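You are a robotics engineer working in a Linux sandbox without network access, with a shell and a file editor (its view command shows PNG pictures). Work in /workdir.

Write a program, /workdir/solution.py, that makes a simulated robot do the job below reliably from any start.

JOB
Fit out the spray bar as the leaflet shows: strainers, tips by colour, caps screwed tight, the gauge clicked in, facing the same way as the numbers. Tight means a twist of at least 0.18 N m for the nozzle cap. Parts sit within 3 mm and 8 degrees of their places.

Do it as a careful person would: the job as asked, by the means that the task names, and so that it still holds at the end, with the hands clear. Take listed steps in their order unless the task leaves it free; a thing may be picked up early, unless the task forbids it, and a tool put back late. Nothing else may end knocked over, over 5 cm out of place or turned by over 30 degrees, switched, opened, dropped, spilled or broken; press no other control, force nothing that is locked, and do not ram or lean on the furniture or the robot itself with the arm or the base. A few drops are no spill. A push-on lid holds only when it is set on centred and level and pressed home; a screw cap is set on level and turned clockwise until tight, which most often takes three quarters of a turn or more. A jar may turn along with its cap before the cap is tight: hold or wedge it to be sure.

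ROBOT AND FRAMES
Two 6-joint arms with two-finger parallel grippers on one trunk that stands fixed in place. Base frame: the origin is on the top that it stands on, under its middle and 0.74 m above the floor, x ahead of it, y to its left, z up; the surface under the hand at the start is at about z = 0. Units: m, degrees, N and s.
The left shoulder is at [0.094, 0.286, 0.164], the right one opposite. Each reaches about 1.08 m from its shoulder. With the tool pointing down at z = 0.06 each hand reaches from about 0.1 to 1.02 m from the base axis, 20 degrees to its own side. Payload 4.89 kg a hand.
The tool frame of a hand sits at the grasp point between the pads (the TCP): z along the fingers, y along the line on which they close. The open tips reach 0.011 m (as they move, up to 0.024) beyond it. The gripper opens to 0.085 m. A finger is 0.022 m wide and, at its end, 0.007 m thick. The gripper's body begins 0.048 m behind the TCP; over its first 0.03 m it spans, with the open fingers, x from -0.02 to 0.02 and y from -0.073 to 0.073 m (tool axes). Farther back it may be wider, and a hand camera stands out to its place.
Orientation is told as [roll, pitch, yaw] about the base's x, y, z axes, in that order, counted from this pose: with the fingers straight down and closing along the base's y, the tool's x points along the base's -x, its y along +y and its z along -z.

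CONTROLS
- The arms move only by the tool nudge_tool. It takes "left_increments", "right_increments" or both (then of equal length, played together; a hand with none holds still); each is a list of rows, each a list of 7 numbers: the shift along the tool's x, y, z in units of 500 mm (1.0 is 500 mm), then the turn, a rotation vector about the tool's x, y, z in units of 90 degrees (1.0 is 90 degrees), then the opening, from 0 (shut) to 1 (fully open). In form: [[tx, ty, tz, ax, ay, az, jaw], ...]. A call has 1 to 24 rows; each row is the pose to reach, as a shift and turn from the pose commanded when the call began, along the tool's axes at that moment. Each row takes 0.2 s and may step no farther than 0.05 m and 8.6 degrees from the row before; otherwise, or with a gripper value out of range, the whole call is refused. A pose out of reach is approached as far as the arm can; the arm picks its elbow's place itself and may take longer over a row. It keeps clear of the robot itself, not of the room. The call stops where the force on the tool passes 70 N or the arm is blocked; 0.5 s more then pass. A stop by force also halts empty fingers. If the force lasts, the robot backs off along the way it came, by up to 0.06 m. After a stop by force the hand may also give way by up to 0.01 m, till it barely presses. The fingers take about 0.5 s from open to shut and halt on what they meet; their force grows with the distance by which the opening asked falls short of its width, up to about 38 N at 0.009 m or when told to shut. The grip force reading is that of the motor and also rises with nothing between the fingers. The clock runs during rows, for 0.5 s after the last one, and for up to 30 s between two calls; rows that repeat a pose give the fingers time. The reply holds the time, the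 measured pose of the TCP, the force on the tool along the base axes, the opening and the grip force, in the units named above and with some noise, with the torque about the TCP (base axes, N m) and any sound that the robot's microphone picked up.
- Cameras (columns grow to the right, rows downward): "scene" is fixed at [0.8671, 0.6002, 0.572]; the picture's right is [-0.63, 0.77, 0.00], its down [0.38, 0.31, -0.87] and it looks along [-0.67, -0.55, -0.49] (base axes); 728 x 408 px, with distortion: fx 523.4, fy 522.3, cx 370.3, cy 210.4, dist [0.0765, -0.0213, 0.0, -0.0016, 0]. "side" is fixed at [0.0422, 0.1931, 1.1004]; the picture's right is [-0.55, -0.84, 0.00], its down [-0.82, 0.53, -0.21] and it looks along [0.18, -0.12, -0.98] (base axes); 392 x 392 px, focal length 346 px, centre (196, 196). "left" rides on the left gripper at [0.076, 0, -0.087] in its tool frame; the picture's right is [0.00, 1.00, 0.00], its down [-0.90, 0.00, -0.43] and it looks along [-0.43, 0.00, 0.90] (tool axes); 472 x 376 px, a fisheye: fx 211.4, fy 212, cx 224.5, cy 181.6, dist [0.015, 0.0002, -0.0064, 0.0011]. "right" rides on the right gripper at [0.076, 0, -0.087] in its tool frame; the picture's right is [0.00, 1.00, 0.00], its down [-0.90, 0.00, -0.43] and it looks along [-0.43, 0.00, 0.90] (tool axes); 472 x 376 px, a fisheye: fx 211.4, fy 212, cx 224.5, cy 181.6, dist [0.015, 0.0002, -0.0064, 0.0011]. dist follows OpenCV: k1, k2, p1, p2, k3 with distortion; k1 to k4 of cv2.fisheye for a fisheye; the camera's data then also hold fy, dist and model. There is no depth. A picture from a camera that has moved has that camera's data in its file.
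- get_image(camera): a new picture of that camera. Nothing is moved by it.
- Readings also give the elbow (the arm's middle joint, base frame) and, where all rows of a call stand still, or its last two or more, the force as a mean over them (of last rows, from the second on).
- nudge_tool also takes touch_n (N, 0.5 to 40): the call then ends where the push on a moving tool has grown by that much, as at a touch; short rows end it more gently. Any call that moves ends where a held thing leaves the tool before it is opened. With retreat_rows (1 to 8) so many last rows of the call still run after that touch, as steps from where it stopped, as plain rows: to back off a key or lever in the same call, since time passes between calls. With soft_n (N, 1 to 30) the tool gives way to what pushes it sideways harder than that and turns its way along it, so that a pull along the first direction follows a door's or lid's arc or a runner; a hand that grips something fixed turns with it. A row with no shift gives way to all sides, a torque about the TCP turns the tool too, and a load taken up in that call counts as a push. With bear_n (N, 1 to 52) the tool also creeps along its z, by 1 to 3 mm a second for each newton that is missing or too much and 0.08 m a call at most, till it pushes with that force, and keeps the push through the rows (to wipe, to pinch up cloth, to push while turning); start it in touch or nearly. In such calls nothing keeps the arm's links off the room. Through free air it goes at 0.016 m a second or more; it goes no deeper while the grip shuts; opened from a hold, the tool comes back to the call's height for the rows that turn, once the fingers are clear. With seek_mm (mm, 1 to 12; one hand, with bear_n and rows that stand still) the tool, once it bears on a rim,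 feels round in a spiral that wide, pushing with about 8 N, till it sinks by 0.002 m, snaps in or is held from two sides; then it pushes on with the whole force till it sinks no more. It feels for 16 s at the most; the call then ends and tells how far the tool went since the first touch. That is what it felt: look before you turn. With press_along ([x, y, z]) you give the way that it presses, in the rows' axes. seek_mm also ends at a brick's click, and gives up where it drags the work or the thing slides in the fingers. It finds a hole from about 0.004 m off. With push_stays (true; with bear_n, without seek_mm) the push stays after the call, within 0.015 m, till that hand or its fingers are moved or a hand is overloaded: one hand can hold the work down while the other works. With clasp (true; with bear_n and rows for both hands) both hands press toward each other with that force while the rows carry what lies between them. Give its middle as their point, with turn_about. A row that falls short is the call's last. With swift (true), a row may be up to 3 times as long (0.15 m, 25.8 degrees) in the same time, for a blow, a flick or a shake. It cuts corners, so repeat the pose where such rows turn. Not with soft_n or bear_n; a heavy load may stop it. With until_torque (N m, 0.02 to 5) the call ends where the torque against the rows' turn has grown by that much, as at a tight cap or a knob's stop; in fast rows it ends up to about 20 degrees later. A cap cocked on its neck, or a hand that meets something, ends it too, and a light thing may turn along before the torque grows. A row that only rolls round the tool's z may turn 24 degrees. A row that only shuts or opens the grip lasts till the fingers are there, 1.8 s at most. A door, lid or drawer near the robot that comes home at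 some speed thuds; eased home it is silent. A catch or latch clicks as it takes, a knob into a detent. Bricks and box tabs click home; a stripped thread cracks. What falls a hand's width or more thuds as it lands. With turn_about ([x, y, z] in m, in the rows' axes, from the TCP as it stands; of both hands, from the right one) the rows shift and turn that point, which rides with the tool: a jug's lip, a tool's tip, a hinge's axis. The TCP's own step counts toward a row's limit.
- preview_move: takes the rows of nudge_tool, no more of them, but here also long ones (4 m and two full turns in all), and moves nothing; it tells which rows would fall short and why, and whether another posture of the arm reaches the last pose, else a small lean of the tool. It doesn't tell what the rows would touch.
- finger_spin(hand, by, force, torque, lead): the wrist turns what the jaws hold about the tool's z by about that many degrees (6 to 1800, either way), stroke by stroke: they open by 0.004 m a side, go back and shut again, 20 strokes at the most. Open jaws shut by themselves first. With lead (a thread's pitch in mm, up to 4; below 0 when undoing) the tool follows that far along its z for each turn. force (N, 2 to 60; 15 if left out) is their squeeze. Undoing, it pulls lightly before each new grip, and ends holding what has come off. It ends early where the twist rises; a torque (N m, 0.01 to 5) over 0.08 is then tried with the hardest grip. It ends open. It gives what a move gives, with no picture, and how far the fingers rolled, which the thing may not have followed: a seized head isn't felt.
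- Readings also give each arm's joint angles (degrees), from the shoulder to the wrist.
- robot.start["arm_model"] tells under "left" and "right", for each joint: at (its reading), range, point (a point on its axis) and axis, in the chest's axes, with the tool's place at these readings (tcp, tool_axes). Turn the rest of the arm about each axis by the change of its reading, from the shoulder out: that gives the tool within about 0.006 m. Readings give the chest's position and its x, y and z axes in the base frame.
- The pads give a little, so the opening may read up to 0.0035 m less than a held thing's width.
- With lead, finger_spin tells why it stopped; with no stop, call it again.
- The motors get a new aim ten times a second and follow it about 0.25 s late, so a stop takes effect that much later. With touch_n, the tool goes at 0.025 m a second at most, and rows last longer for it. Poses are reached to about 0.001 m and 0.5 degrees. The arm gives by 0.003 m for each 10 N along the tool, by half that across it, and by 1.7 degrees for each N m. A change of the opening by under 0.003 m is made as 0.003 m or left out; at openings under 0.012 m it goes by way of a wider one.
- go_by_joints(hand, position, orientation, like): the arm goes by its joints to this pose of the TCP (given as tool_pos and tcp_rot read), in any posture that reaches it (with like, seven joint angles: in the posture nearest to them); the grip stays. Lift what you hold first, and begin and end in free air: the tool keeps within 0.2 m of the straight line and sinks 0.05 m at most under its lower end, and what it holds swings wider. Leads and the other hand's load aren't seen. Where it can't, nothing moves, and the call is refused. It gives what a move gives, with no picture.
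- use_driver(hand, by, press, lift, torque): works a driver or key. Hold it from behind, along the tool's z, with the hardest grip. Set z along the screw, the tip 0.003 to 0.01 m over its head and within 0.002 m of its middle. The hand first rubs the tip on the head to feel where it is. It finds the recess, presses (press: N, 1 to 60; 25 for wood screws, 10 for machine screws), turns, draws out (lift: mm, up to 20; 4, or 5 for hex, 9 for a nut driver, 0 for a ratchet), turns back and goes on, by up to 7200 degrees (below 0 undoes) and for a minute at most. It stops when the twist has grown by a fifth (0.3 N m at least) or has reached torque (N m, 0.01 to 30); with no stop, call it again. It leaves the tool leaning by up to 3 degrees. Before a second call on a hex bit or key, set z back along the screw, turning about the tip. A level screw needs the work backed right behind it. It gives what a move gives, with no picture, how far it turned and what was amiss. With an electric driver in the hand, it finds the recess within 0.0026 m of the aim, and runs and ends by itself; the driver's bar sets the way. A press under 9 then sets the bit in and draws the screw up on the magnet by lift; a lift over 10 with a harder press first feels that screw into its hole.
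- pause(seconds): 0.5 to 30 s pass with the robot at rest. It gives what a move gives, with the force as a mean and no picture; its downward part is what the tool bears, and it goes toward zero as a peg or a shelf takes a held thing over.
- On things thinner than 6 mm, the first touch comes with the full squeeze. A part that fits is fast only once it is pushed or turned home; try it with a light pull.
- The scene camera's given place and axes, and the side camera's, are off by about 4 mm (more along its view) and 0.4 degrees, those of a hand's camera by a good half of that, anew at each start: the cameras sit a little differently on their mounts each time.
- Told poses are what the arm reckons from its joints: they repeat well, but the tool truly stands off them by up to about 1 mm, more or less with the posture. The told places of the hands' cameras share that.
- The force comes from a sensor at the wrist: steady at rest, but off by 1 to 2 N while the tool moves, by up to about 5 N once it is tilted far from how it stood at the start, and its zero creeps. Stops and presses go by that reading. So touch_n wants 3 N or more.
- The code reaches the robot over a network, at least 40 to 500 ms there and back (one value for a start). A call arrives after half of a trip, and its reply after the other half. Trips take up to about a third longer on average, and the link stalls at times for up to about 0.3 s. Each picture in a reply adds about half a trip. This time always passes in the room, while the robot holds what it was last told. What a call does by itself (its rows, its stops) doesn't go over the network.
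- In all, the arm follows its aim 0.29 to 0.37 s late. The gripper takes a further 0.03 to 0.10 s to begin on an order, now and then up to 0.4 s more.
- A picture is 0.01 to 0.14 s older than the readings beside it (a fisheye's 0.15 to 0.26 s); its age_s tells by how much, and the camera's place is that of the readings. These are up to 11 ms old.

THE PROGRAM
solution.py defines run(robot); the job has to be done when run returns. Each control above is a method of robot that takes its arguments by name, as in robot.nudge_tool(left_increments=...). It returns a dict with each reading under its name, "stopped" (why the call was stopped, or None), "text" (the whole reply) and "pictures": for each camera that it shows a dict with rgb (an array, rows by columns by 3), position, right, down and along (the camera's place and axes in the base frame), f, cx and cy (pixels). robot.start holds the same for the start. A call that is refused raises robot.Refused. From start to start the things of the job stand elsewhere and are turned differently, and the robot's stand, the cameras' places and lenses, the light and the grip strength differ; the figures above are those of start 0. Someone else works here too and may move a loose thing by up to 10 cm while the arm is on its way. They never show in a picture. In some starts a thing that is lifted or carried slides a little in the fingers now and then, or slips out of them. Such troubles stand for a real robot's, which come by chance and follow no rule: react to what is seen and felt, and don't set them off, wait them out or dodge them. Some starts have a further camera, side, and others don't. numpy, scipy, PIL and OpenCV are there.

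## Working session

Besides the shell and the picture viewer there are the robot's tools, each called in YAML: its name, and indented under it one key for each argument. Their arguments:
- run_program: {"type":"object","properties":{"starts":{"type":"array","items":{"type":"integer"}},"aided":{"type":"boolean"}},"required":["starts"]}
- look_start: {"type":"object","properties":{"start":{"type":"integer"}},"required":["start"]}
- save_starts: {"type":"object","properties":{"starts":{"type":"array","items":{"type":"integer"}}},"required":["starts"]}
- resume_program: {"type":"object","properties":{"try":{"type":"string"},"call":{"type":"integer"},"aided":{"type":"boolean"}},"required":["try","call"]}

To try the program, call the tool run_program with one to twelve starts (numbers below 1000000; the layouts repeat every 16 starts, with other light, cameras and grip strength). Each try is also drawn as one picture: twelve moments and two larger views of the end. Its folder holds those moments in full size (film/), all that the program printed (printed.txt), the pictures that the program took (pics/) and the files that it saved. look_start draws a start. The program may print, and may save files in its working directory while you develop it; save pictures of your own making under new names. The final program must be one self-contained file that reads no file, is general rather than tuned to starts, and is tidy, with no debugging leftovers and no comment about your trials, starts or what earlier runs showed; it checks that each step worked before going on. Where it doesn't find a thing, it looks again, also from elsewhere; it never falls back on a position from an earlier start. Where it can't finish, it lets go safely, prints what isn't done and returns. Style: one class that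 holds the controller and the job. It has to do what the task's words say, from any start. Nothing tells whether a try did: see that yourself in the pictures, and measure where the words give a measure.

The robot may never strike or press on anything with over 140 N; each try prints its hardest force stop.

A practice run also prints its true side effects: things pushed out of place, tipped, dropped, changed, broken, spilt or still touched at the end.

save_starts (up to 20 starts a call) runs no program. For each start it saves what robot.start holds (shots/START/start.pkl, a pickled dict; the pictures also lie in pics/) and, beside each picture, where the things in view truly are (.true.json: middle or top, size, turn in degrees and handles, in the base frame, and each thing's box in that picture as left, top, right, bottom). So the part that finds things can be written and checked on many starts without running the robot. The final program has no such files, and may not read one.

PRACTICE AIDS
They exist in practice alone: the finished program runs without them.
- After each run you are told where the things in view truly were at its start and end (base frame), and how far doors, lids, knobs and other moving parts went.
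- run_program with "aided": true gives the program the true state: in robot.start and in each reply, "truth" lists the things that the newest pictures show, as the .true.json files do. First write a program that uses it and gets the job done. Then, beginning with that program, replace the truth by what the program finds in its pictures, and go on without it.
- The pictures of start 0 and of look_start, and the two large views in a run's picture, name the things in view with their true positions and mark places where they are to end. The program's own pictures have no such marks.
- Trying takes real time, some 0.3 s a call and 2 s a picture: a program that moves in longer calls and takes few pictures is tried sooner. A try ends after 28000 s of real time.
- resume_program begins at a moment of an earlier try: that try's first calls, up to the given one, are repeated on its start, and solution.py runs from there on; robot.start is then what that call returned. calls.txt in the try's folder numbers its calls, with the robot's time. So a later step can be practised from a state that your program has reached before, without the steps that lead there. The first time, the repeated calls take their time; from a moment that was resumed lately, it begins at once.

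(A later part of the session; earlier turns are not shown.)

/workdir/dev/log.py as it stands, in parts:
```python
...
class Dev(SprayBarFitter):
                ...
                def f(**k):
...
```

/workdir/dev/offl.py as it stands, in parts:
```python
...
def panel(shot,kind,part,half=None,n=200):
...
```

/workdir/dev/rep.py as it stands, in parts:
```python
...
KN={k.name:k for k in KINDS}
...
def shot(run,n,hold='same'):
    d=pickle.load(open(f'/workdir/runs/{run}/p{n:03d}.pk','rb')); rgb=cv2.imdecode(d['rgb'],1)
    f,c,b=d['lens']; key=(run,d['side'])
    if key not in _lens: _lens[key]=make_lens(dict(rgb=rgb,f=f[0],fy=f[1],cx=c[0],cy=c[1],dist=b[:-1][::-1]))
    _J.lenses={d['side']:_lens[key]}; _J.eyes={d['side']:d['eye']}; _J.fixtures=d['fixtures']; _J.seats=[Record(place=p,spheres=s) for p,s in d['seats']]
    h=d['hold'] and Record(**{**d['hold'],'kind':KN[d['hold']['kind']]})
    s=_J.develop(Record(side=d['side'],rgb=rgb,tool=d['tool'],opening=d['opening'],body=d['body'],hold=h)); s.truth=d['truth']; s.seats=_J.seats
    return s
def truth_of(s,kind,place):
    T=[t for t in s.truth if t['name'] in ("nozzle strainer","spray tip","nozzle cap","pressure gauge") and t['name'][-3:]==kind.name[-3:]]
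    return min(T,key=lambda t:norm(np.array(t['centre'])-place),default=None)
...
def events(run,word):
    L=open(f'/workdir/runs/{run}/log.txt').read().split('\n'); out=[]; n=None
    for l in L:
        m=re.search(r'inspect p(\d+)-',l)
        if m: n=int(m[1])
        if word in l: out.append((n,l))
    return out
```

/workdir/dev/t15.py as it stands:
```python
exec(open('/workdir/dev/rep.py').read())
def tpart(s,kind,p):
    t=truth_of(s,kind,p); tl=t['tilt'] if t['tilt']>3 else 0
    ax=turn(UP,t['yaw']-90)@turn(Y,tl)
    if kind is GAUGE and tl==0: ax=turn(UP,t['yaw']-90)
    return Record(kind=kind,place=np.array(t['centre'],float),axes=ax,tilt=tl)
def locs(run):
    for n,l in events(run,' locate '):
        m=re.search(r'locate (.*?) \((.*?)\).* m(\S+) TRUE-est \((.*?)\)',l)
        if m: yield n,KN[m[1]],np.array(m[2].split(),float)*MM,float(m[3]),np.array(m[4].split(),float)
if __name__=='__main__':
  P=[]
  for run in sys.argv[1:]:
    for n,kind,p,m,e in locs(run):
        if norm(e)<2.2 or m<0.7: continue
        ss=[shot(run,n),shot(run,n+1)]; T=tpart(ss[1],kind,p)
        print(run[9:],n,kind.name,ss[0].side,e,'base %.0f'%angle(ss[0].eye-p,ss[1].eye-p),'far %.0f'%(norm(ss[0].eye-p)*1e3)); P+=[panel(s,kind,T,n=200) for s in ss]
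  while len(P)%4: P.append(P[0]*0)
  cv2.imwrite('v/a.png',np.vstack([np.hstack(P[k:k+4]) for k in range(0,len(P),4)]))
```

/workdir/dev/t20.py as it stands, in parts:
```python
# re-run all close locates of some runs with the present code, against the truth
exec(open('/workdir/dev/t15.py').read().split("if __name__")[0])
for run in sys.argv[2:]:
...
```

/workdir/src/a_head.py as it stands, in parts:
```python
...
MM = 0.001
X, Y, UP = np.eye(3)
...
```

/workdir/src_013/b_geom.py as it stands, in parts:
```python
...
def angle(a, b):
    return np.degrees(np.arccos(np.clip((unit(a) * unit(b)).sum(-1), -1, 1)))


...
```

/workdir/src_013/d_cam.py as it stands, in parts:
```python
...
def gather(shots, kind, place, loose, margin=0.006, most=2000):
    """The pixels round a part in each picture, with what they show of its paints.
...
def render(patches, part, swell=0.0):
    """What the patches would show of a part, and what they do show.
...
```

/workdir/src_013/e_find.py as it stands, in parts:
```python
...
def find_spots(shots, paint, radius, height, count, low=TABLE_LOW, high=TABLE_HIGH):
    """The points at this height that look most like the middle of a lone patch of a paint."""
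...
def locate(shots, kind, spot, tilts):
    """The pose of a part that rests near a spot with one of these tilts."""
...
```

```bash
cd /workdir && for s in 35 36 37 38 43; do echo == $s; grep -B9 -A3 -E "go in|isn't seated" runs/014_start$s/log.txt | grep -vE "inspect|== " | cut -c1-190 | sed 's/stopped in row//; s/it sank and bears again, or is held from two sides/SANK/'; done; echo; grep -B12 "screw down" runs/014_start32/log.txt | cut -c1-170 | grep -v inspect; grep -B3 "fell short" runs/014_start44/log.txt runs/014_start32/log.txt -h| cut -c1-250
```

```text
== 35
  259 c131   plan left c4.6(2.5 0.3 1.8) lean20 w13 tilt 25>20 
  268 c134   closed op 12.9 off (0.6 -0.4 1.0)
  279 c140   held d (-2.0 0.0 -1.7) turn [ 0.  -2.4  0. ] m0.90 tilt 2.7 TRUE-old(tool) (-3.5 0.5 1.6) t70 y-93
  279 c140   upright mounted strainer (300.3 21.0 65.4) m0.94 d (-0.2 0.5 -0.4) TRUE-est (-0.3 -1.0 0.6) t0 y117
  283 c143     >  10 (left hand): TOUCH on   F [0.4, -0.3, 1.0] op 0.0129
  285 c143   lowered short 8.7 F [0.4, -0.3, 1.0]
  285 c144     >  the left tool went since the first touch: [-0.0022, -0.0027, -0.0006] F [-0.1, 0.9, 7.5] op 0.0123
  303 c144   felt went (-2.1 -2.2 -0.8)
  303 c144 !! SETBACK the yellow tip doesn't go in
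  313 c148     >  8 (left hand): TOUCH on t  F [0.1, 0.4, 1.6] op 0.0123
  315 c148   lowered short 3.9 F [0.1, 0.4, 1.6]
== 36
  548 c217   plan left c0.7(0.3 0.1 0.3) lean-10 w13 tilt 8>10 
  558 c220   closed op 13.3 off (0.3 -0.7 1.1)
  574 c227   held d (-0.1 -0.1 -0.0) turn [0.  0.2 0. ] m0.86 tilt 0.1 TRUE-old(tool) (-1.5 -1.0 3.5) t31 y70
  574 c227   upright mounted strainer (299.6 84.0 66.0) m0.97 d (-1.1 -1.4 0.2) TRUE-est (0.4 1.0 0.0) t0 y-7
  578 c230     >  11 (left hand): TOUCH on   F [0.6, -0.1, 1.0] op 0.0133
  581 c230   lowered short 8.0 F [0.6, -0.1, 1.0]
  581 c231     >  2 (left hand): SANK;  the left tool went since the first touch: [0.0015, -0.0011, -0.0034] F [-0.2, -1.2, 2.0] o
  598 c231   felt went (1.8 -1.0 -3.7)
  598 c231 !! SETBACK the red tip doesn't go in
  613 c236     >  8 (left hand): TOUCH on t  F [0.6, -0.2, 1.2] op 0.0128
  616 c236   lowered short 5.2 F [0.6, -0.2, 1.2]
== 37
  607 c249   plan right c6.6(3.8 1.0 1.8) lean-40 w33 tilt 40>40 
  616 c252   closed op 33.6 off (0.1 -0.1 0.2)
  633 c259   held d (-0.6 0.2 -7.3) turn [  0.  -11.1   0. ] m0.91 tilt 11.0 TRUE-old(tool) (-0.0 -0.1 -0.4) t0 y24
  633 c259   upright mounted tip (299.4 21.3 84.2) m0.95 d (-0.7 0.5 0.4) TRUE-est (0.6 -0.3 -0.2) t0 y-164
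  637 c262     >  21 (right hand): TOUCH on  F [-0.5, 0.4, -0.6] op 0.0336
  642 c262   lowered short 15.5 F [-0.5, 0.4, -0.6]
  642 c263     >  2 (right hand): SANK;  the right tool went since the first touch: [0.0, -0.0019, -0.0115] F [0.0, 0.9, 0.2] op 0
  650 c263   felt went (0.5 -1.8 -11.9)
  650 c263 !! SETBACK the cap doesn't go in
  661 c267     >  4 (right hand): TOUCH on   F [0.3, 0.2, 0.2] op 0.0332
  662 c267   lowered short 9.0 F [0.3, 0.2, 0.2]
--
  986 c342   held d (0.5 -0.3 0.3) turn [0.  0.3 0. ] m0.98 tilt 0.2 TRUE-old(tool) (0.3 0.7 0.0) t0 y65
  986 c342   upright mounted tip (298.9 -109.0 83.9) m0.97 d (-3.2 0.5 0.1) TRUE-est (1.1 0.0 0.1) t0 y126
  995 c346     >  8 (right hand): TOUCH on   F [-0.2, -0.8, -1.2] op 0.0336
  998 c346   lowered short 3.1 F [-0.2, -0.8, -1.2]
  998 c347     >  2 (right hand): SANK;  the right tool went since the first touch: [-0.0011, -0.0007, -0.0041] F [0.6, 0.7, 0.0] 
 1003 c347   felt went (-0.4 -0.4 -3.8)
 1011 c353   upright mounted cap (298.9 -109.8 79.7) m0.91 d (-3.3 -0.2 0.7) TRUE-est (1.1 -0.2 -0.7) t0 y61
 1011 c353 !! SETBACK the cap isn't seated
 1020 c358   upright mounted cap (299.7 -111.2 79.5) m0.96 d (-2.5 -1.6 0.5) TRUE-est (0.3 1.2 -0.5) t0 y61
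== 38
  429 c185   plan left c0.7(0.6 0.1 0.0) lean10 w13 tilt 10>10 
  438 c188   closed op 13.2 off (-0.2 -0.2 -0.0)
  446 c193   held d (-3.3 0.1 -2.2) turn [0.  5.4 0. ] m0.95 tilt 5.4 TRUE-old(tool) (-3.4 0.3 -0.4) t32 y169
  446 c193   upright mounted strainer (298.9 19.2 65.2) m0.94 d (-0.5 0.5 -0.6) TRUE-est (0.1 0.8 0.8) t0 y112
  451 c196     >  11 (left hand): TOUCH on   F [0.2, 0.2, 2.0] op 0.0132
  454 c196   lowered short 7.4 F [0.2, 0.2, 2.0]
  454 c197     >  2 (left hand): SANK;  the left tool went since the first touch: [0.0037, 0.0032, -0.003] F [-2.4, -0.5, 2.1] op 
  470 c197   felt went (3.8 3.2 -3.4)
  470 c197 !! SETBACK the yellow tip doesn't go in
  482 c201     >  11 (left hand): TOUCH on   F [-0.7, -1.2, 3.5] op 0.0132
  485 c201   lowered short 1.8 F [-0.7, -1.2, 3.5]
== 43
  396 c213   plan right c4.7(1.9 1.0 1.8) lean40 w13 tilt 19>40 
  403 c216   closed op 13.3 off (0.7 0.4 0.3)
  411 c221   held d (-0.4 -0.0 -0.3) turn [ 0.  -0.6  0. ] m0.65 tilt 0.6 TRUE-old(tool) (-0.3 1.1 0.7) t3 y-14
  411 c221   upright mounted strainer (299.2 -161.2 65.7) m0.94 d (-2.6 -1.8 -0.1) TRUE-est (0.8 1.2 0.3) t0 y-31
  414 c224     >  15 (right hand): TOUCH on  F [1.3, 2.4, 3.9] op 0.0133
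  418 c224   lowered short 0.9 F [1.3, 2.4, 3.9]
  425 c230   upright mounted tip (299.3 -161.3 82.4) m0.98 d (-2.4 -1.9 -1.4) TRUE-est (-0.3 0.3 1.6) t0 y-15
  425 c230 !! SETBACK the red tip isn't seated
  433 c235   upright mounted tip (299.0 -159.7 85.2) m0.97 d (-2.7 -0.3 1.4) TRUE-est (-0.0 -1.3 -1.2) t0 y-15

  651 c313   upright mounted cap (300.5 85.5 77.4) m0.95 d (0.8 0.6 -1.6) TRUE-est (-1.5 -0.5 -2.4) t0 y-123
  659 c316   closed op 33.1 off (0.3 0.3 0.7)
  659 c317 ['stopped', 'text', 'clock', 'chest position', 'chest axes', 'fingers rolled', 'strokes', 'truth', 'pictures']
  659 c317     >  fingers rolled: 720.0|strokes: 5 F [0.2, 1.9, 0.2] op 0.0504
  702 c317   spun 720 (720.0, False) (300.7 84.5 97.2)
  702 c318     >  fingers rolled: 720.0|strokes: 5 F [-0.3, 1.7, 0.6] op 0.0504
  753 c318   spun 720 (720.0, False) (301.4 84.9 96.4)
  753 c319     >  fingers rolled: 720.0|strokes: 5 F [0.6, 1.3, 0.8] op 0.0504
  804 c319   spun 720 (720.0, False) (301.2 85.3 96.3)
  804 c320     >  fingers rolled: -940.0|strokes: 6 F [1.2, 1.2, 0.0] op 0.0493
  879 c320   spun -1440 (940.0, False) (299.7 84.8 100.8)
  880 c321 !! SETBACK the cap doesn't screw down
  950 c371   plan right c7.6(6.2 0.3 1.1) lean-20 w33 tilt 20>20 
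  953 c373     >  right hand out of reach, approached as far as the arm can: row 7 (row 7: the arm would meet the robot's body; short by 0.006 m and 0.0 degrees) F [1.1, -0.1, 1.0] op 0.0471
  955 c373   closed op 47.1 off (-0.1 0.1 29.3)
  955 c373 !! SETBACK the right hand fell short of its aim
--
 1357 c445   plan left c5.2(3.6 0.6 1.0) lean-100 w33 tilt 20>18 STAGE (185.0 -65.0 16.4) t90
 1363 c447     >  left hand out of reach, approached as far as the arm can: row 8 (row 8: the arm would meet the robot's body; short by 0.004 m and 0.0 degrees) F [-0.6, 0.1, 2.0] op 0.0472
 1365 c447   closed op 47.2 off (-2.6 -6.3 24.1)
 1365 c447 !! SETBACK the left hand fell short of its aim
```

```bash
cd /workdir && grep -A34 "== cap 1 try 0" runs/014_start32/log.txt | cut -c1-170 | head -32; grep -E "== cap 4|plan|locate|closed|lowered" runs/014_start32/log.txt | sed -n '/== cap 4 try 2/,/== cap 4 try 6/p' | cut -c1-130;  grep " rim " runs/014_start37/log.txt runs/014_start43/log.txt -h
```

```text
  542 c266 == cap 1 try 0 real 708
  542 c266   plan right c1.5(0.9 0.3 0.3) lean20 w33 tilt 20>20 
  554 c271   inspect p71-72 [[-12, -41, -58], [-11, 39, -60]]
  554 c271   locate cap (183.0 -167.0 9.6) t0 h0 m0.97 TRUE-est (-1.0 -1.0 0.4) t0 y21
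  554 c271   plan right c1.5(0.9 0.3 0.3) lean20 w33 tilt 20>20 
  561 c274   closed op 33.5 off (0.2 0.3 0.2)
  566 c276   DROP at (328.3 11.1 175.0)
  566 c277     >  heard: thud F [-0.4, 1.8, 1.1] op 0.0418
  567 c278 !! SETBACK dropped for a test
  567 c278 == cap 1 try 1 real 736
  583 c287 stock p76 eyes ['(-3.8 1.6 4.3)', '(1.8 0.1 0.1)'] socket (301.1 -172.5 74.5) gau[450, -83]0.96 cap[200, -385]0.96 cap[278, -344]0.95 cap[260, -403]0.94 cap[47
  583 c287   plan right c5.7(2.9 1.0 1.8) lean-40 w33 tilt 40>40 
  601 c293   inspect p77-78 [[-37, 40, -77], [-37, -40, -76]]
  601 c293   locate cap (199.8 -384.7 17.7) t0 h0 m0.99 TRUE-est (-0.8 0.7 0.3) t0 y-96
  601 c293   plan right c6.2(3.4 1.0 1.8) lean-40 w33 tilt 40>40 
  608 c296   closed op 33.5 off (0.3 -0.5 -0.3)
  625 c303   inspect p79-80 [[-21, 40, -58], [-22, -40, -57]]
  625 c303   held d (-0.8 0.1 -6.5) turn [ 0.  -7.1  0. ] m0.92 tilt 6.9 TRUE-old(tool) (-0.6 0.8 0.7) t0 y-126
  625 c303   upright mounted tip (300.7 84.8 84.5) m0.98 d (1.0 -0.1 0.7) TRUE-est (-0.7 -0.8 -0.5) t0 y-59
  628 c306     > stopped in row 22 (right hand): TOUCH on  F [0.1, 2.0, 1.9] op 0.0335
  633 c306   lowered short 15.7 F [0.1, 2.0, 1.9]
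  633 c307     > stopped in row 2 (right hand): it sank and bears again, or is held from two sides;  the right tool went since the first touch: [0.0022, -0.0005, -0.0134]
  644 c307   felt went (1.8 -0.5 -13.6)
  651 c313   inspect p81-82 [[-14, -40, -60], [-16, 40, -60]]
  651 c313   upright mounted cap (300.5 85.5 77.4) m0.95 d (0.8 0.6 -1.6) TRUE-est (-1.5 -0.5 -2.4) t0 y-123
  659 c316   closed op 33.1 off (0.3 0.3 0.7)
  659 c317 ['stopped', 'text', 'clock', 'chest position', 'chest axes', 'fingers rolled', 'strokes', 'truth', 'pictures']
  659 c317     >  fingers rolled: 720.0|strokes: 5 F [0.2, 1.9, 0.2] op 0.0504
  702 c317   spun 720 (720.0, False) (300.7 84.5 97.2)
  702 c318     >  fingers rolled: 720.0|strokes: 5 F [-0.3, 1.7, 0.6] op 0.0504
  753 c318   spun 720 (720.0, False) (301.4 84.9 96.4)
  753 c319     >  fingers rolled: 720.0|strokes: 5 F [0.6, 1.3, 0.8] op 0.0504
 1374 c453 == cap 4 try 2 real 1968
 1374 c453 == cap 4 try 3 real 1968
 1374 c453 == cap 4 try 4 real 1969
 1411 c476   plan left c4.2(2.1 1.0 1.1) lean-40 w33 tilt 40>40 
 1434 c480   locate cap (348.5 381.8 16.6) t90 h82 m0.70 TRUE-est (-48.5 -296.8 57.4) t0 y69
 1434 c480   locate cap (349.1 381.0 16.5) t90 h84 m0.69 TRUE-est (-49.1 -296.0 57.5) t0 y69
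 1434 c480   locate cap (349.0 381.1 16.5) t90 h88 m0.69 TRUE-est (-49.0 -296.1 57.5) t0 y69
 1434 c480   locate cap (349.1 381.0 16.5) t90 h85 m0.69 TRUE-est (-49.1 -296.0 57.5) t0 y69
 1434 c480   locate cap (258.8 376.7 16.3) t90 h145 m0.20 TRUE-est (41.2 -291.7 57.7) t0 y69
 1434 c480   locate cap (258.3 330.8 16.3) t90 h153 m0.16 TRUE-est (41.7 -245.8 57.7) t0 y69
 1434 c480   locate cap (252.7 267.4 16.3) t90 h158 m0.18 TRUE-est (47.3 -182.4 57.7) t0 y69
 1434 c480   locate cap (349.1 380.6 16.5) t90 h84 m0.69 TRUE-est (-49.1 -295.6 57.5) t0 y69
 1434 c480   locate cap (348.9 381.0 16.5) t90 h88 m0.69 TRUE-est (-48.9 -296.0 57.5) t0 y69
 1439 c481 == cap 4 try 5 real 2061
 1472 c503   plan left c3.4(1.7 0.6 1.1) lean30 w33 tilt 30>30 
 1496 c507   locate cap (344.8 216.3 27.7) t6 h77 m0.66 TRUE-est (-44.8 -131.3 46.3) t0 y69
 1496 c507   locate cap (344.4 218.2 29.2) t2 h-14 m0.64 TRUE-est (-44.4 -133.2 44.8) t0 y69
 1496 c507   locate cap (345.1 216.5 25.8) t3 h128 m0.65 TRUE-est (-45.1 -131.5 48.2) t0 y69
 1496 c507   locate cap (344.4 217.6 28.9) t2 h4 m0.64 TRUE-est (-44.4 -132.6 45.1) t0 y69
 1496 c507   locate cap (344.2 237.2 29.9) t8 h83 m0.61 TRUE-est (-44.2 -152.2 44.1) t0 y69
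 1496 c507   locate cap (344.3 237.7 29.4) t8 h82 m0.61 TRUE-est (-44.3 -152.7 44.6) t0 y69
 1496 c507   locate cap (344.9 237.6 27.1) t5 h121 m0.60 TRUE-est (-44.9 -152.6 46.9) t0 y69
 1496 c507   locate cap (344.3 237.9 28.9) t8 h83 m0.61 TRUE-est (-44.3 -152.9 45.1) t0 y69
 1496 c507   locate cap (345.7 333.4 24.7) t3 h-167 m0.61 TRUE-est (-45.7 -248.4 49.3) t0 y69
 1496 c507   locate cap (344.1 329.8 26.6) t2 h162 m0.61 TRUE-est (-44.1 -244.8 47.4) t0 y69
 1496 c507   locate cap (344.3 218.0 29.3) t2 h-13 m0.64 TRUE-est (-44.3 -133.0 44.7) t0 y69
 1496 c507   locate cap (344.5 218.6 28.9) t2 h124 m0.63 TRUE-est (-44.5 -133.6 45.1) t0 y69
 1501 c508 == cap 4 try 6 real 2149
   57 c24   rim (299.6 85.6 74.6) m0.57 d (1.2 2.7 0.1)
  149 c68   rim (300.1 20.8 74.1) m0.50 d (2.0 3.0 -0.4)
  195 c91   rim (300.2 -45.5 74.1) m0.50 d (2.5 1.7 -0.4)
  255 c119   rim (302.2 -109.6 73.9) m0.37 d (4.7 2.6 -0.6)
   52 c24   rim (299.8 34.7 74.4) m0.49 d (-0.1 1.4 -0.1)
   89 c45   rim (300.0 -30.2 74.4) m0.57 d (0.4 1.5 -0.1)
  128 c67   rim (299.8 -95.0 74.6) m0.46 d (0.4 1.7 0.1)
  175 c94   rim (301.7 -159.4 74.3) m0.31 d (2.6 2.3 -0.2)
```

```bash
cd /workdir && cat > dev/t26.py <<'E'
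exec(open('/workdir/dev/t15.py').read().split("if __name__")[0])
P=[]
for run in sys.argv[1:]:
    seen=set()
    for n,l in events(run,' locate '):
        m=re.search(r'locate (.*?) \((.*?)\) t(\d+) h(\S+) m(\S+) TRUE-est \((.*?)\) t(\d+)',l)
        if not m or abs(int(m[3])-int(m[7]))<12 or float(m[5])<0.85 or n in seen: continue
        seen.add(n); kind=KN[m[1]]; p=np.array(m[2].split(),float)*MM; ss=[shot(run,n),shot(run,n+1)]
        a,b=[truth_of(s,kind,p) for s in ss]
        spot=find_spots(ss,kind.paints[0],kind.radius,0.012,1,p-0.02,p+0.02)[0]
        F=[locate(ss,kind,spot,(t,)) for t in kind.rests]
        pat=gather(ss,kind,p,True,margin=0.008); mis=[(np.subtract(*render(pat,f))**2).sum() for f in F]
        print(run[9:],n,m[1],'est',m[3],'true',m[7],'moved',((np.array(a['centre'])-b['centre'])*1e3).round(),a['yaw']-b['yaw'],['t%.0f %.2f %.0f'%(angle(f.axes[:,2],UP),f.match,x) for f,x in zip(F,mis)])
        P+=[panel(s,kind,F[np.argmin(mis)],n=150) for s in ss]
while len(P)%4: P.append(P[0]*0)
cv2.imwrite('v/a.png',np.vstack([np.hstack(P[k:k+4]) for k in range(0,len(P),4)]))
E
OMP_NUM_THREADS=1 python3 dev/t26.py $(ls runs | grep -E '01[234]_')
```

```text
23 47 green tip est 41 true 108 moved [0. 0. 0.] 0.0 ['t0 0.86 179', 't41 0.85 181', 't108 0.94 56']
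32 41 yellow tip est 41 true 108 moved [0. 0. 0.] 0.0 ['t0 0.86 162', 't41 0.87 145', 't108 0.95 44']Traceback (most recent call last):
  File "/workdir/dev/t26.py", line 10, in <module>
    spot=find_spots(ss,kind.paints[0],kind.radius,0.012,1,p-0.02,p+0.02)[0]
         ~~~~~~~~~~~~~~~~~~~~~~~~~~~~~~~~~~~~~~~~~~~~~~~~~~~~~~~~~~~~~~~^^^
IndexError: index 0 is out of bounds for axis 0 with size 0
```

View /workdir/v/a.png

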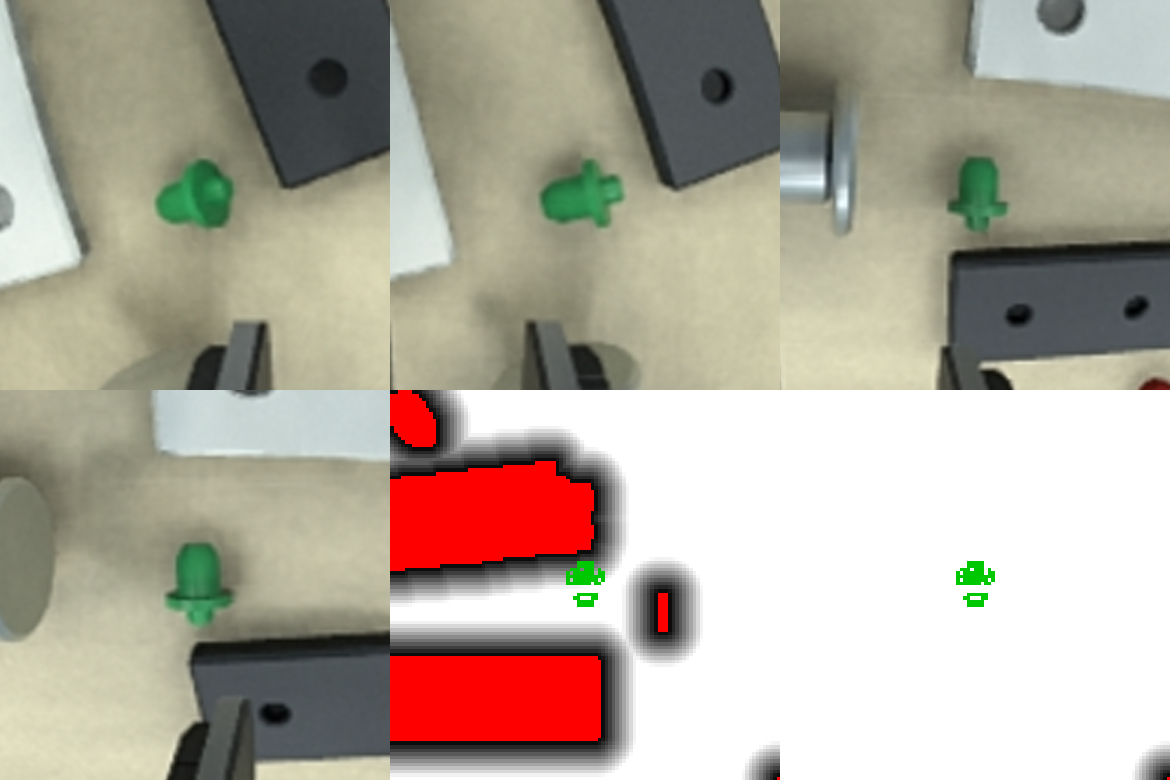

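```bash
cd /workdir && ls && wc -l src/* dev/*.py && cat src/a_head.py src/b_geom.py src/c_things.py
```

```text
__pycache__
data
dev
pics
runs
shots
solution.py
src
src_013
start0
v
    43 src/a_head.py
   210 src/b_geom.py
   104 src/c_things.py
   199 src/d_cam.py
   198 src/e_find.py
   586 src/f_job.py
    47 dev/ba0.py
    40 dev/ba1.py
    34 dev/ba2.py
    29 dev/base.py
    28 dev/cam.py
    39 dev/dry.py
     3 dev/ed.py
    48 dev/exp1.py
    10 dev/exp2.py
    33 dev/exp3.py
    10 dev/exp4.py
    17 dev/exp_head.py
    27 dev/fcal.py
    33 dev/fit0.py
    13 dev/g.py
    45 dev/kin.py
     9 dev/lay.py
     4 dev/load.py
   101 dev/log.py
    16 dev/mont.py
    44 dev/offl.py
    77 dev/old_c_cam.py
    24 dev/rep.py
    37 dev/selfc.py
    23 dev/selfc2.py
    23 dev/t1.py
    12 dev/t10.py
    21 dev/t11.py
    11 dev/t12.py
    16 dev/t13.py
     9 dev/t14.py
    19 dev/t15.py
    11 dev/t16.py
     6 dev/t17.py
     9 dev/t18.py
    16 dev/t19.py
    12 dev/t2.py
     9 dev/t20.py
    14 dev/t21.py
    17 dev/t22.py
    18 dev/t23.py
    14 dev/t24.py
     9 dev/t25.py
    16 dev/t26.py
    11 dev/t3.py
    15 dev/t4.py
    16 dev/t5.py
    10 dev/t6.py
    10 dev/t7.py
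     8 dev/t8.py
    18 dev/t9.py
    12 dev/truth.py
  2493 total
"""Fit out the spray bar: strainers, tips by colour, caps screwed tight, then the gauge.

Everything is found with the two hand cameras. Lengths are in metres unless they are scaled by MM,
and angles are in degrees. A pose is a place and a matrix whose columns are the axes.
"""
from contextlib import suppress
from functools import cache, partial
from itertools import chain, product
from types import SimpleNamespace as Record

import cv2
import numpy as np
from scipy.ndimage import binary_opening, distance_transform_edt, map_coordinates, maximum_filter
from scipy.optimize import least_squares, minimize
from scipy.spatial import ConvexHull
from scipy.spatial.transform import Rotation

MM = 0.001
X, Y, UP = np.eye(3)
DOWN = np.diag([-1.0, 1.0, -1.0])
CIRCLE = np.array([[np.cos(a), np.sin(a), 0.0] for a in np.radians(np.arange(0, 360, 15))])

HANDS = ("left", "right")
OTHER = {"left": "right", "right": "left"}
FULL_OPENING = 0.085
STILL = np.zeros((2, 3))  # shifts or turns of rows that don't move
CAMERA_EYE = np.array([0.076, 0.0, -0.088])  # in the tool frame, before calibration
CAMERA_AXES = np.array([[0, 1, 0], [-0.9022, 0, -0.4313], [-0.4313, 0, 0.9022]]).T

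TABLE_LOW, TABLE_HIGH = np.array([-0.07, -0.62]), np.array([0.74, 0.59])
TIP_COLOURS = ("red", "yellow", "green", "red")  # as the leaflet gives them for necks 1 to 4
NECK_PLACES = (0.257, 0.192, 0.127, 0.062)       # along the bar, from the gauge's socket
NECK_TOP = 0.0745
CAP_TORQUE = 0.3                                 # N m
THREAD_PITCH = 1.5                               # mm
SURE = 0.7                                       # the match from which a part counts as seen

PLAY = 0.007        # between each pad and a part, as the fingers come and go
APPROACH = 0.045    # length of the straight way to and from a part
# From where the table is surveyed: x, y on the hand's own side, and the tool's pitch.
VIEWPOINTS = ((0.46, 0.38, 20), (0.42, 0.13, 20)), ((0.55, 0.42, 0), (0.52, 0.06, 0), (0.36, 0.2, 25))
JOINT_WEIGHTS = (1, 1, 1, 0.5, 0.5, 0.2)  # of each joint's turn in the length of a way
STEEPEST = 62       # the most that the tool leans from the vertical


# ---------------------------------------------------------------- geometry

def unit(v):
    v = np.asarray(v, float)
    return v / (np.linalg.norm(v, axis=-1, keepdims=True) + 1e-12)


def norm(v):
    return np.linalg.norm(v, axis=-1)


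def turn(axis, degrees):
    """Rotation matrices about an axis."""
    return turn_by(np.multiply.outer(degrees, unit(axis)))


def turn_by(vector):
    """Rotation matrices for rotation vectors."""
    return Rotation.from_rotvec(vector, degrees=True).as_matrix()


def rotation_vector(matrix):
    return Rotation.from_matrix(matrix).as_rotvec(degrees=True)


def angle(a, b):
    return np.degrees(np.arccos(np.clip((unit(a) * unit(b)).sum(-1), -1, 1)))


def direction(tilt, heading):
    """Unit vector that leans from the vertical by tilt, toward heading."""
    t, h = np.radians(tilt), np.radians(heading)
    return np.array([np.sin(t) * np.cos(h), np.sin(t) * np.sin(h), np.cos(t)])


def frame(z, y=None):
    """Right-handed axes (as columns) with this z, and y as near as possible to the given one."""
    z = unit(z)
    if y is None:
        y = Y if abs(z[1]) < 0.9 else X
    x = unit(np.cross(y, z))
    return np.array([x, np.cross(z, x), z]).T


def swing(a, b):
    """The least rotation that takes direction a to direction b."""
    axis = np.cross(a, b)
    return turn(axis if norm(axis) > 1e-9 else frame(a)[:, 0], angle(a, b))


def box(low, high):
    return np.array(list(product(*zip(low, high))), float)


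def beads(a, b, count, radius):
    """Spheres (x, y, z, r) in a row from a to b; a and b may be arrays of points."""
    a, b = np.asarray(a, float)[..., None, :], np.asarray(b, float)[..., None, :]
    centres = a + (b - a) * np.linspace(0, 1, count)[:, None]
    return np.concatenate([centres, np.full(centres.shape[:-1] + (1,), radius)], -1)


def gaps(spheres, others):
    """Distance from each of spheres (..., n, 4) to the nearest of others (..., m, 4)."""
    a, b = spheres[..., :3], others[..., :3]
    squares = (a * a).sum(-1)[..., None] + (b * b).sum(-1)[..., None, :] - 2 * a @ np.swapaxes(b, -1, -2)
    return (np.sqrt(np.maximum(squares, 0)) - others[..., None, :, 3]).min(-1) - spheres[..., 3]


def carried(spheres, places, axes):
    """Spheres (..., n, 4) given in frames that have these places (..., 3) and axes (..., 3, 3)."""
    centres = places[..., None, :] + spheres[..., :3] @ np.swapaxes(axes, -1, -2)
    return np.concatenate([centres, np.broadcast_to(spheres[..., 3:], centres.shape[:-1] + (1,))], -1)


def solid(corners):
    """The bounding planes (normal, offset) of the convex body with these corners."""
    return np.unique(ConvexHull(corners).equations.round(6), axis=0)


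def depth_outside(planes, points):
    return (points @ planes[:, :3].T + planes[:, 3]).max(-1)


# ---------------------------------------------------------------- arm and gripper

def read_arm(model, chest):
    """Link lengths of a six-joint arm whose second, third and fourth axes are parallel."""
    point, axis = np.array(model["point"]) + chest, np.array(model["axis"])
    side = np.sign(axis[0, 2])
    across = axis[1] * side
    wrist = point[5] + axis[5] * ((point[6] - point[5]) @ axis[5])
    limits = np.array(model["range"])[[0, 1, 3, 4, 5, 6]] + [4, -4]
    limits[2] = 20, 157   # elbow: neither stretched nor folded up
    limits[4] = 20, 160   # wrist: clear of its singular postures
    return Record(base=point[0], side=side, limits=limits,
                  shoulder=(point[1] - point[0]) @ across, offset=(wrist - point[0]) @ across,
                  upper=norm(np.cross(point[3] - point[1], across)),
                  fore=norm(np.cross(point[4] - point[3], across)),
                  link=norm(wrist - point[5]), tool=norm(model["tcp"] + chest - wrist))


def inverse(arm, places, axes):
    """Joint angles (n, 6) for tool poses; NaN where out of reach."""
    mirror = np.array([1, arm.side, 1])
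    axes = np.reshape(axes, (-1, 3, 3))
    x, z = axes[..., 0] * mirror, axes[..., 2] * mirror
    wrist = (np.reshape(places, (-1, 3)) - arm.base) * mirror - arm.tool * z
    with np.errstate(invalid="ignore", divide="ignore"):
        q1 = np.arctan2(wrist[:, 1], wrist[:, 0]) - np.arcsin(arm.offset / norm(wrist[:, :2]))
        ahead = np.stack([np.cos(q1), np.sin(q1), 0 * q1], 1)
        across = np.cross(UP, ahead)
        link = unit(np.cross(z, across))
        hub = wrist - arm.link * link
        out, high = (hub * ahead).sum(1), hub[:, 2]
        q3 = np.arccos((out ** 2 + high ** 2 - arm.upper ** 2 - arm.fore ** 2) / (2 * arm.upper * arm.fore))
        q2 = np.arctan2(out, high) - np.arctan2(arm.fore * np.sin(q3), arm.upper + arm.fore * np.cos(q3))
        q4 = q2 + q3 + np.arctan2(link[:, 2], (link * ahead).sum(1))
        q5 = np.arccos((z * across).sum(1))
        q6 = np.arctan2(-(x * np.cross(z, link)).sum(1), -(x * link).sum(1))
    return np.degrees(np.stack([q1, q2, q3, q4, q5, q6], 1))


def joint_room(arm, joints):
    """Degrees to the nearest limit of any joint; negative past it and out of reach."""
    return np.nan_to_num(np.minimum(joints - arm.limits[:, 0], arm.limits[:, 1] - joints).min(-1), nan=-180)


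def forward(arm, joints):
    """Tool places, tool axes and the corners of the arm's skeleton for joint angles (n, 6)."""
    q1, q2, q3, q4, q5, q6 = np.radians(joints).T[..., None]
    mirror = np.array([1, arm.side, 1])
    ahead = np.concatenate([np.cos(q1), np.sin(q1), 0 * q1], 1)
    across = np.cross(UP, ahead)
    elbow = arm.upper * (ahead * np.sin(q2) + UP * np.cos(q2))
    hub = elbow + arm.fore * (ahead * np.sin(q2 + q3) + UP * np.cos(q2 + q3))
    link = ahead * np.cos(q2 + q3 - q4) - UP * np.sin(q2 + q3 - q4)
    z = across * np.cos(q5) + np.cross(across, link) * np.sin(q5)
    x = -link * np.cos(q6) - np.cross(z, link) * np.sin(q6)
    bend = hub + arm.offset * across
    wrist = bend + arm.link * link
    corners = [0 * hub, arm.shoulder * across, elbow + arm.shoulder * across, elbow, hub, bend, wrist]
    skeleton = np.stack(corners, 1) * mirror + arm.base
    x, z = x * mirror, z * mirror
    return skeleton[:, -1] + arm.tool * z, np.stack([x, np.cross(z, x), z], -1), skeleton


def fingertip(opening):
    """How far the fingertips reach beyond the TCP: they swing forward as they close."""
    return np.sqrt(0.0572 ** 2 - (opening / 2 - 0.005) ** 2) - 0.0331


def gripper_pieces(opening):
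    """Corners of convex shapes that hide what the gripper hides, in the tool frame."""
    tip, half = fingertip(opening), opening / 2
    pad = box((-0.0115, half - 0.0003, tip - 0.04), (0.0115, half + 0.008, tip))
    back = np.vstack([box((-0.012, half + 0.004, tip - 0.007), (0.012, half + 0.011, tip - 0.006)),
                      box((-0.014, half + 0.004, tip - 0.04), (0.014, half + 0.026, tip - 0.035))])
    links = np.vstack([box((-0.015, half - 0.002, tip - 0.045), (0.015, half + 0.04, tip - 0.04)),
                       box((-0.022, 0.004, -0.07), (0.022, 0.08, -0.05))])
    body = box((-0.023, -0.1, -0.14), (0.023, 0.1, -0.046))
    return [body] + [piece * [1, side, 1] for piece in (pad, back, links) for side in (1, -1)]


def hand_spheres(opening):
    """Spheres that cover the gripper, its camera and the wrist, in the tool frame; fingers first."""
    tip, half = fingertip(opening) / MM, opening / 2 / MM
    finger = [(x, half + 3.5, tip - 2.7, 3.5) for x in (-8.3, 0, 8.3)]
    finger += [(x, half + 7, tip - back, 7) for x in (-4.5, 4.5) for back in (11, 22)]
    finger += [(0, half + 7, tip - 33, 11), (0, half + 13, tip - 48, 16),
               (0, 37 + 0.55 * half, tip - 74, 19), (0, 56, tip - 102, 20)]
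    body = [(0, 0, -72, 26), (81, 0, -103, 27), (-43, 0, -98, 23), (-43, 0, -125, 23)]
    body += [(0, 0, -back, 41) for back in (100, 130, 165, 200, 250)]
    return np.array(finger + [(x, -y, z, r) for x, y, z, r in finger] + body) * MM


def arm_spheres(arm, joints, shape):
    """Spheres of (hand and wrist, forearm and elbow, column and upper arm); shape is the hand's."""
    places, axes, skeleton = forward(arm, joints)
    base, shoulder, upper, elbow, hub, bend, wrist = np.swapaxes(skeleton, 0, 1)
    groups = ([carried(shape, places, axes), beads(hub, bend, 4, 0.042), beads(bend, wrist, 3, 0.042)],
              [beads(elbow, hub, 10, 0.04), beads(upper, elbow, 4, 0.058)],
              [beads(base - 0.15 * UP, base - 0.13 * UP, 2, 0.073), beads(base - 0.1 * UP, base + 0.02 * UP, 5, 0.06),
               beads(base, shoulder * 1.2 - base * 0.2, 6, 0.06), beads(shoulder, upper, 12, 0.05)])
    return [np.concatenate(group, 1) for group in groups]


def pace(arm, corners):
    """Postures along straight lines in joint space, one row of a move apart, resting at each corner."""
    path = []
    for a, b in zip(corners, corners[1:]):
        shares = np.linspace(0, 1, 40)
        places, axes, _ = forward(arm, a + np.outer(shares, b - a))
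        turns = norm(rotation_vector(np.swapaxes(axes[:-1], 1, 2) @ axes[1:]))
        rows = np.cumsum([0, *np.maximum(norm(np.diff(places, axis=0)) / 0.038, turns / 7)])
        if rows[-1] > 0:
            path.extend(a + np.outer(np.interp(np.linspace(0, rows[-1], int(rows[-1]) + 2), rows, shares), b - a))
    return np.array(path or corners)


def way_out(axes):
    """The steepest direction in which a part passes freely between the pads."""
    return unit(UP - axes[..., 2:, 1] * axes[..., 1])


@cache
def working_shape(width):
    """The hand's spheres as it comes over a part of this width, and those of its fingertips once they hold it."""
    return np.vstack([hand_spheres(width + 2 * PLAY), hand_spheres(width)[[0, 2, 11, 13]]])


# ---------------------------------------------------------------- the things of the job

def lathe(*rings):
    """Corners of a convex turned shape, from its (radius, height) pairs in millimetres."""
    return np.vstack([CIRCLE * radius + UP * height for radius, height in rings]) * MM


def drum(radius, low, high):
    return lathe((radius, low), (radius, high))


def make_kind(name, paints, plain=(), rests=(0,), tray=0, round_part=True, push=8, seek=3, **more):
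    """A kind of part, about its middle, with z pointing up as it sits on the bar.

    paints: the convex pieces that show in each colour layer; plain: its other pieces;
    rests: the tilts at which it stays put; tray: height (mm) of what it may stand on in place of the table.
    """
    pieces = [(paint, piece) for paint, group in [*paints.items(), (None, plain)] for piece in group]
    shapes = [piece for _, piece in pieces]
    points, painted = np.vstack(shapes), np.vstack(next(iter(paints.values()))[:2])
    spheres = np.array([(*piece.mean(0), norm(piece - piece.mean(0)).max()) for piece in shapes])
    return Record(name=name, paints=list(paints), pieces=pieces, points=points, spheres=spheres,
                  middle=painted.mean(0), radius=norm(painted[:, :2]).max(), reach=norm(points).max(),
                  solids=[solid(piece) for piece in shapes], rests=rests, tray=tray * MM, round=round_part,
                  push=push, seek=seek, **more)


def make_tip(colour):
    nose, flange = lathe((6.5, -3), (6.1, 8), (4.2, 12)), drum(10.5, -6, -3)
    return make_kind(
        colour + " tip", {colour: [flange, nose, lathe((3.6, -12), (4.2, -11), (4.2, -6))]},
        rests=(0, 41, 108), stages=(41, 0, 108), tray=6,
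        grips=[(4, 13, (4, 2), 40), (-4.5, 21, (3,), -1)], seat=0.0093, entry=0.0153, home=0.012,
        mounted=make_kind("mounted tip", {colour: [flange, nose]}))


# stages: the tilts at which it is best set down for a new grip.
# grips: height and width (mm) of a place to hold it, depths (mm) of that place behind the fingertips,
#     and the most that the tool may then lean to the part as it is mounted.
# seat: height of its middle over the neck when mounted; entry: the same where it first can touch;
#     home: the height from which it finds its way alone. mounted: what then shows of it.
STRAINER = make_kind(
    "strainer", {"blue": [drum(10.3, 8.8, 12), drum(6.7, 0.4, 9), drum(6.2, -12, -9.5)]}, [drum(6.7, -10.5, 0.4)],
    rests=(0, 80, 180), stages=(0, 80), tray=5,
    grips=[(10.4, 21, (5, 3.5), 50), (-5, 13.4, (4,), -1)], seat=-0.0087, entry=0.012, home=0.002,
    mounted=make_kind("mounted strainer", {"blue": [drum(10.5, 8.8, 12)]}))
TIPS = {colour: make_tip(colour) for colour in TIP_COLOURS}
NUT = lathe((16.4, -9.5), (16.4, 6), (15, 9.5))
CAP = make_kind(
    "cap", {"dark": [NUT]}, rests=(0, 90), stages=(0, 90), tray=8,
    grips=[(0, 33, (4, 1.5), 50)], seat=0.0045, entry=0.031, home=0.0075,
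    mounted=make_kind("mounted cap", {"dark": [NUT]}, [drum(7, 9.5, 16)]))
CASE = drum(20, -11, 11)[:, [2, 0, 1]] + UP * 0.015
GAUGE = make_kind(
    "gauge", {"brass": [lathe((3, -35), (4, -33.5), (4, -21)), drum(7.3, -21, -3)], "steel": [CASE]},
    rests=(0, 90), stages=(90, -90), round_part=False,
    grips=[(15, 40, (7, 4), 70)], seat=0.0205, entry=0.035, push=30, seek=5)
KINDS = STRAINER, *TIPS.values(), CAP, GAUGE
SOCKET = make_kind("socket", {"brass": [drum(10.5, -14, 0)]}, [drum(10.5, -34, -14)])  # with its mirror image in the bar

# In the bar's frame, whose y runs from the socket to the inlet and whose x points away from the numbers.
BAR_BOXES = [box((-18, -22, 0), (18, 330, 58)) * MM] + [
    box((-wide, middle - 13, 0), (wide, middle + 13, high)) * MM
    for middle in (32, 224) for wide, high in ((44, 14), (26, 36))]
# In the leaflet's frame, whose x points from its lower edge to its back.
LEAFLET = np.array([(x, y, z) for y in (-0.21, 0.21) for x, z in ((0, 0), (0.193, 0.265), (0.193, 0))])
# The robot's own camera post.
POST = np.vstack([[(-0.06, 0, 0.03, 0.05)], beads((-0.04, 0, 0.11), (-0.15, 0, 0.11), 4, 0.04),
                  beads((-0.045, 0, 0.15), (-0.19, 0, 0.8), 24, 0.022)])


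def placed(points, thing):
    return thing.place + points @ thing.axes.T


def stand_height(kind, axes):
    """Height of a part's middle over the surface that it rests on."""
    return -(kind.points @ axes[2]).min()


def rest_axes(kind, tilt, heading):
    """Axes of a part at rest; a lying gauge has its dial, which is its x, down."""
    return turn(UP, heading) @ turn(Y, tilt)


def list_holds(kind):
    """The ways to hold a part: its poses in the tool frame, each with a cost."""
    holds = []
    twists = [(0, 0)] if kind.round else list(product(range(-45, 46, 15), (0, 180)))
    for height, width, depths, steepest in kind.grips:
        tip = fingertip(width * MM)
        pad = np.array(list(product(range(-12, 13, 2), [width / 2 + 0.5], tip / MM + np.arange(1, -30, -2)))) * MM
        pads = np.vstack([pad, pad * [1, -1, 1]])
        for (twist, flip), lean, depth, aside in product(twists, range(-170, 181, 10), depths, (0, -4, 4, -7, 7)):
            axes = (turn(X, twist) @ turn(Y, lean) @ DOWN @ turn(UP, flip)).T
            place = np.array([aside * MM, 0, tip - depth * MM]) - axes[:, 2] * height * MM
            if min(depth_outside(piece, (pads - place) @ axes).min() for piece in kind.solids) > 0.0003:
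                cost = (aside / 7) ** 2 + 0.8 * depths.index(depth) + 0.5 * (twist / 45) ** 2
                cost += kind is GAUGE and axes[0, 2] > 0.1  # the case would hide the stem from the camera
                holds.append(Record(kind=kind, place=place, axes=axes, width=width * MM, height=height * MM, cost=cost,
                                    mounts=abs(lean) <= steepest, lean=lean))
    return holds
```

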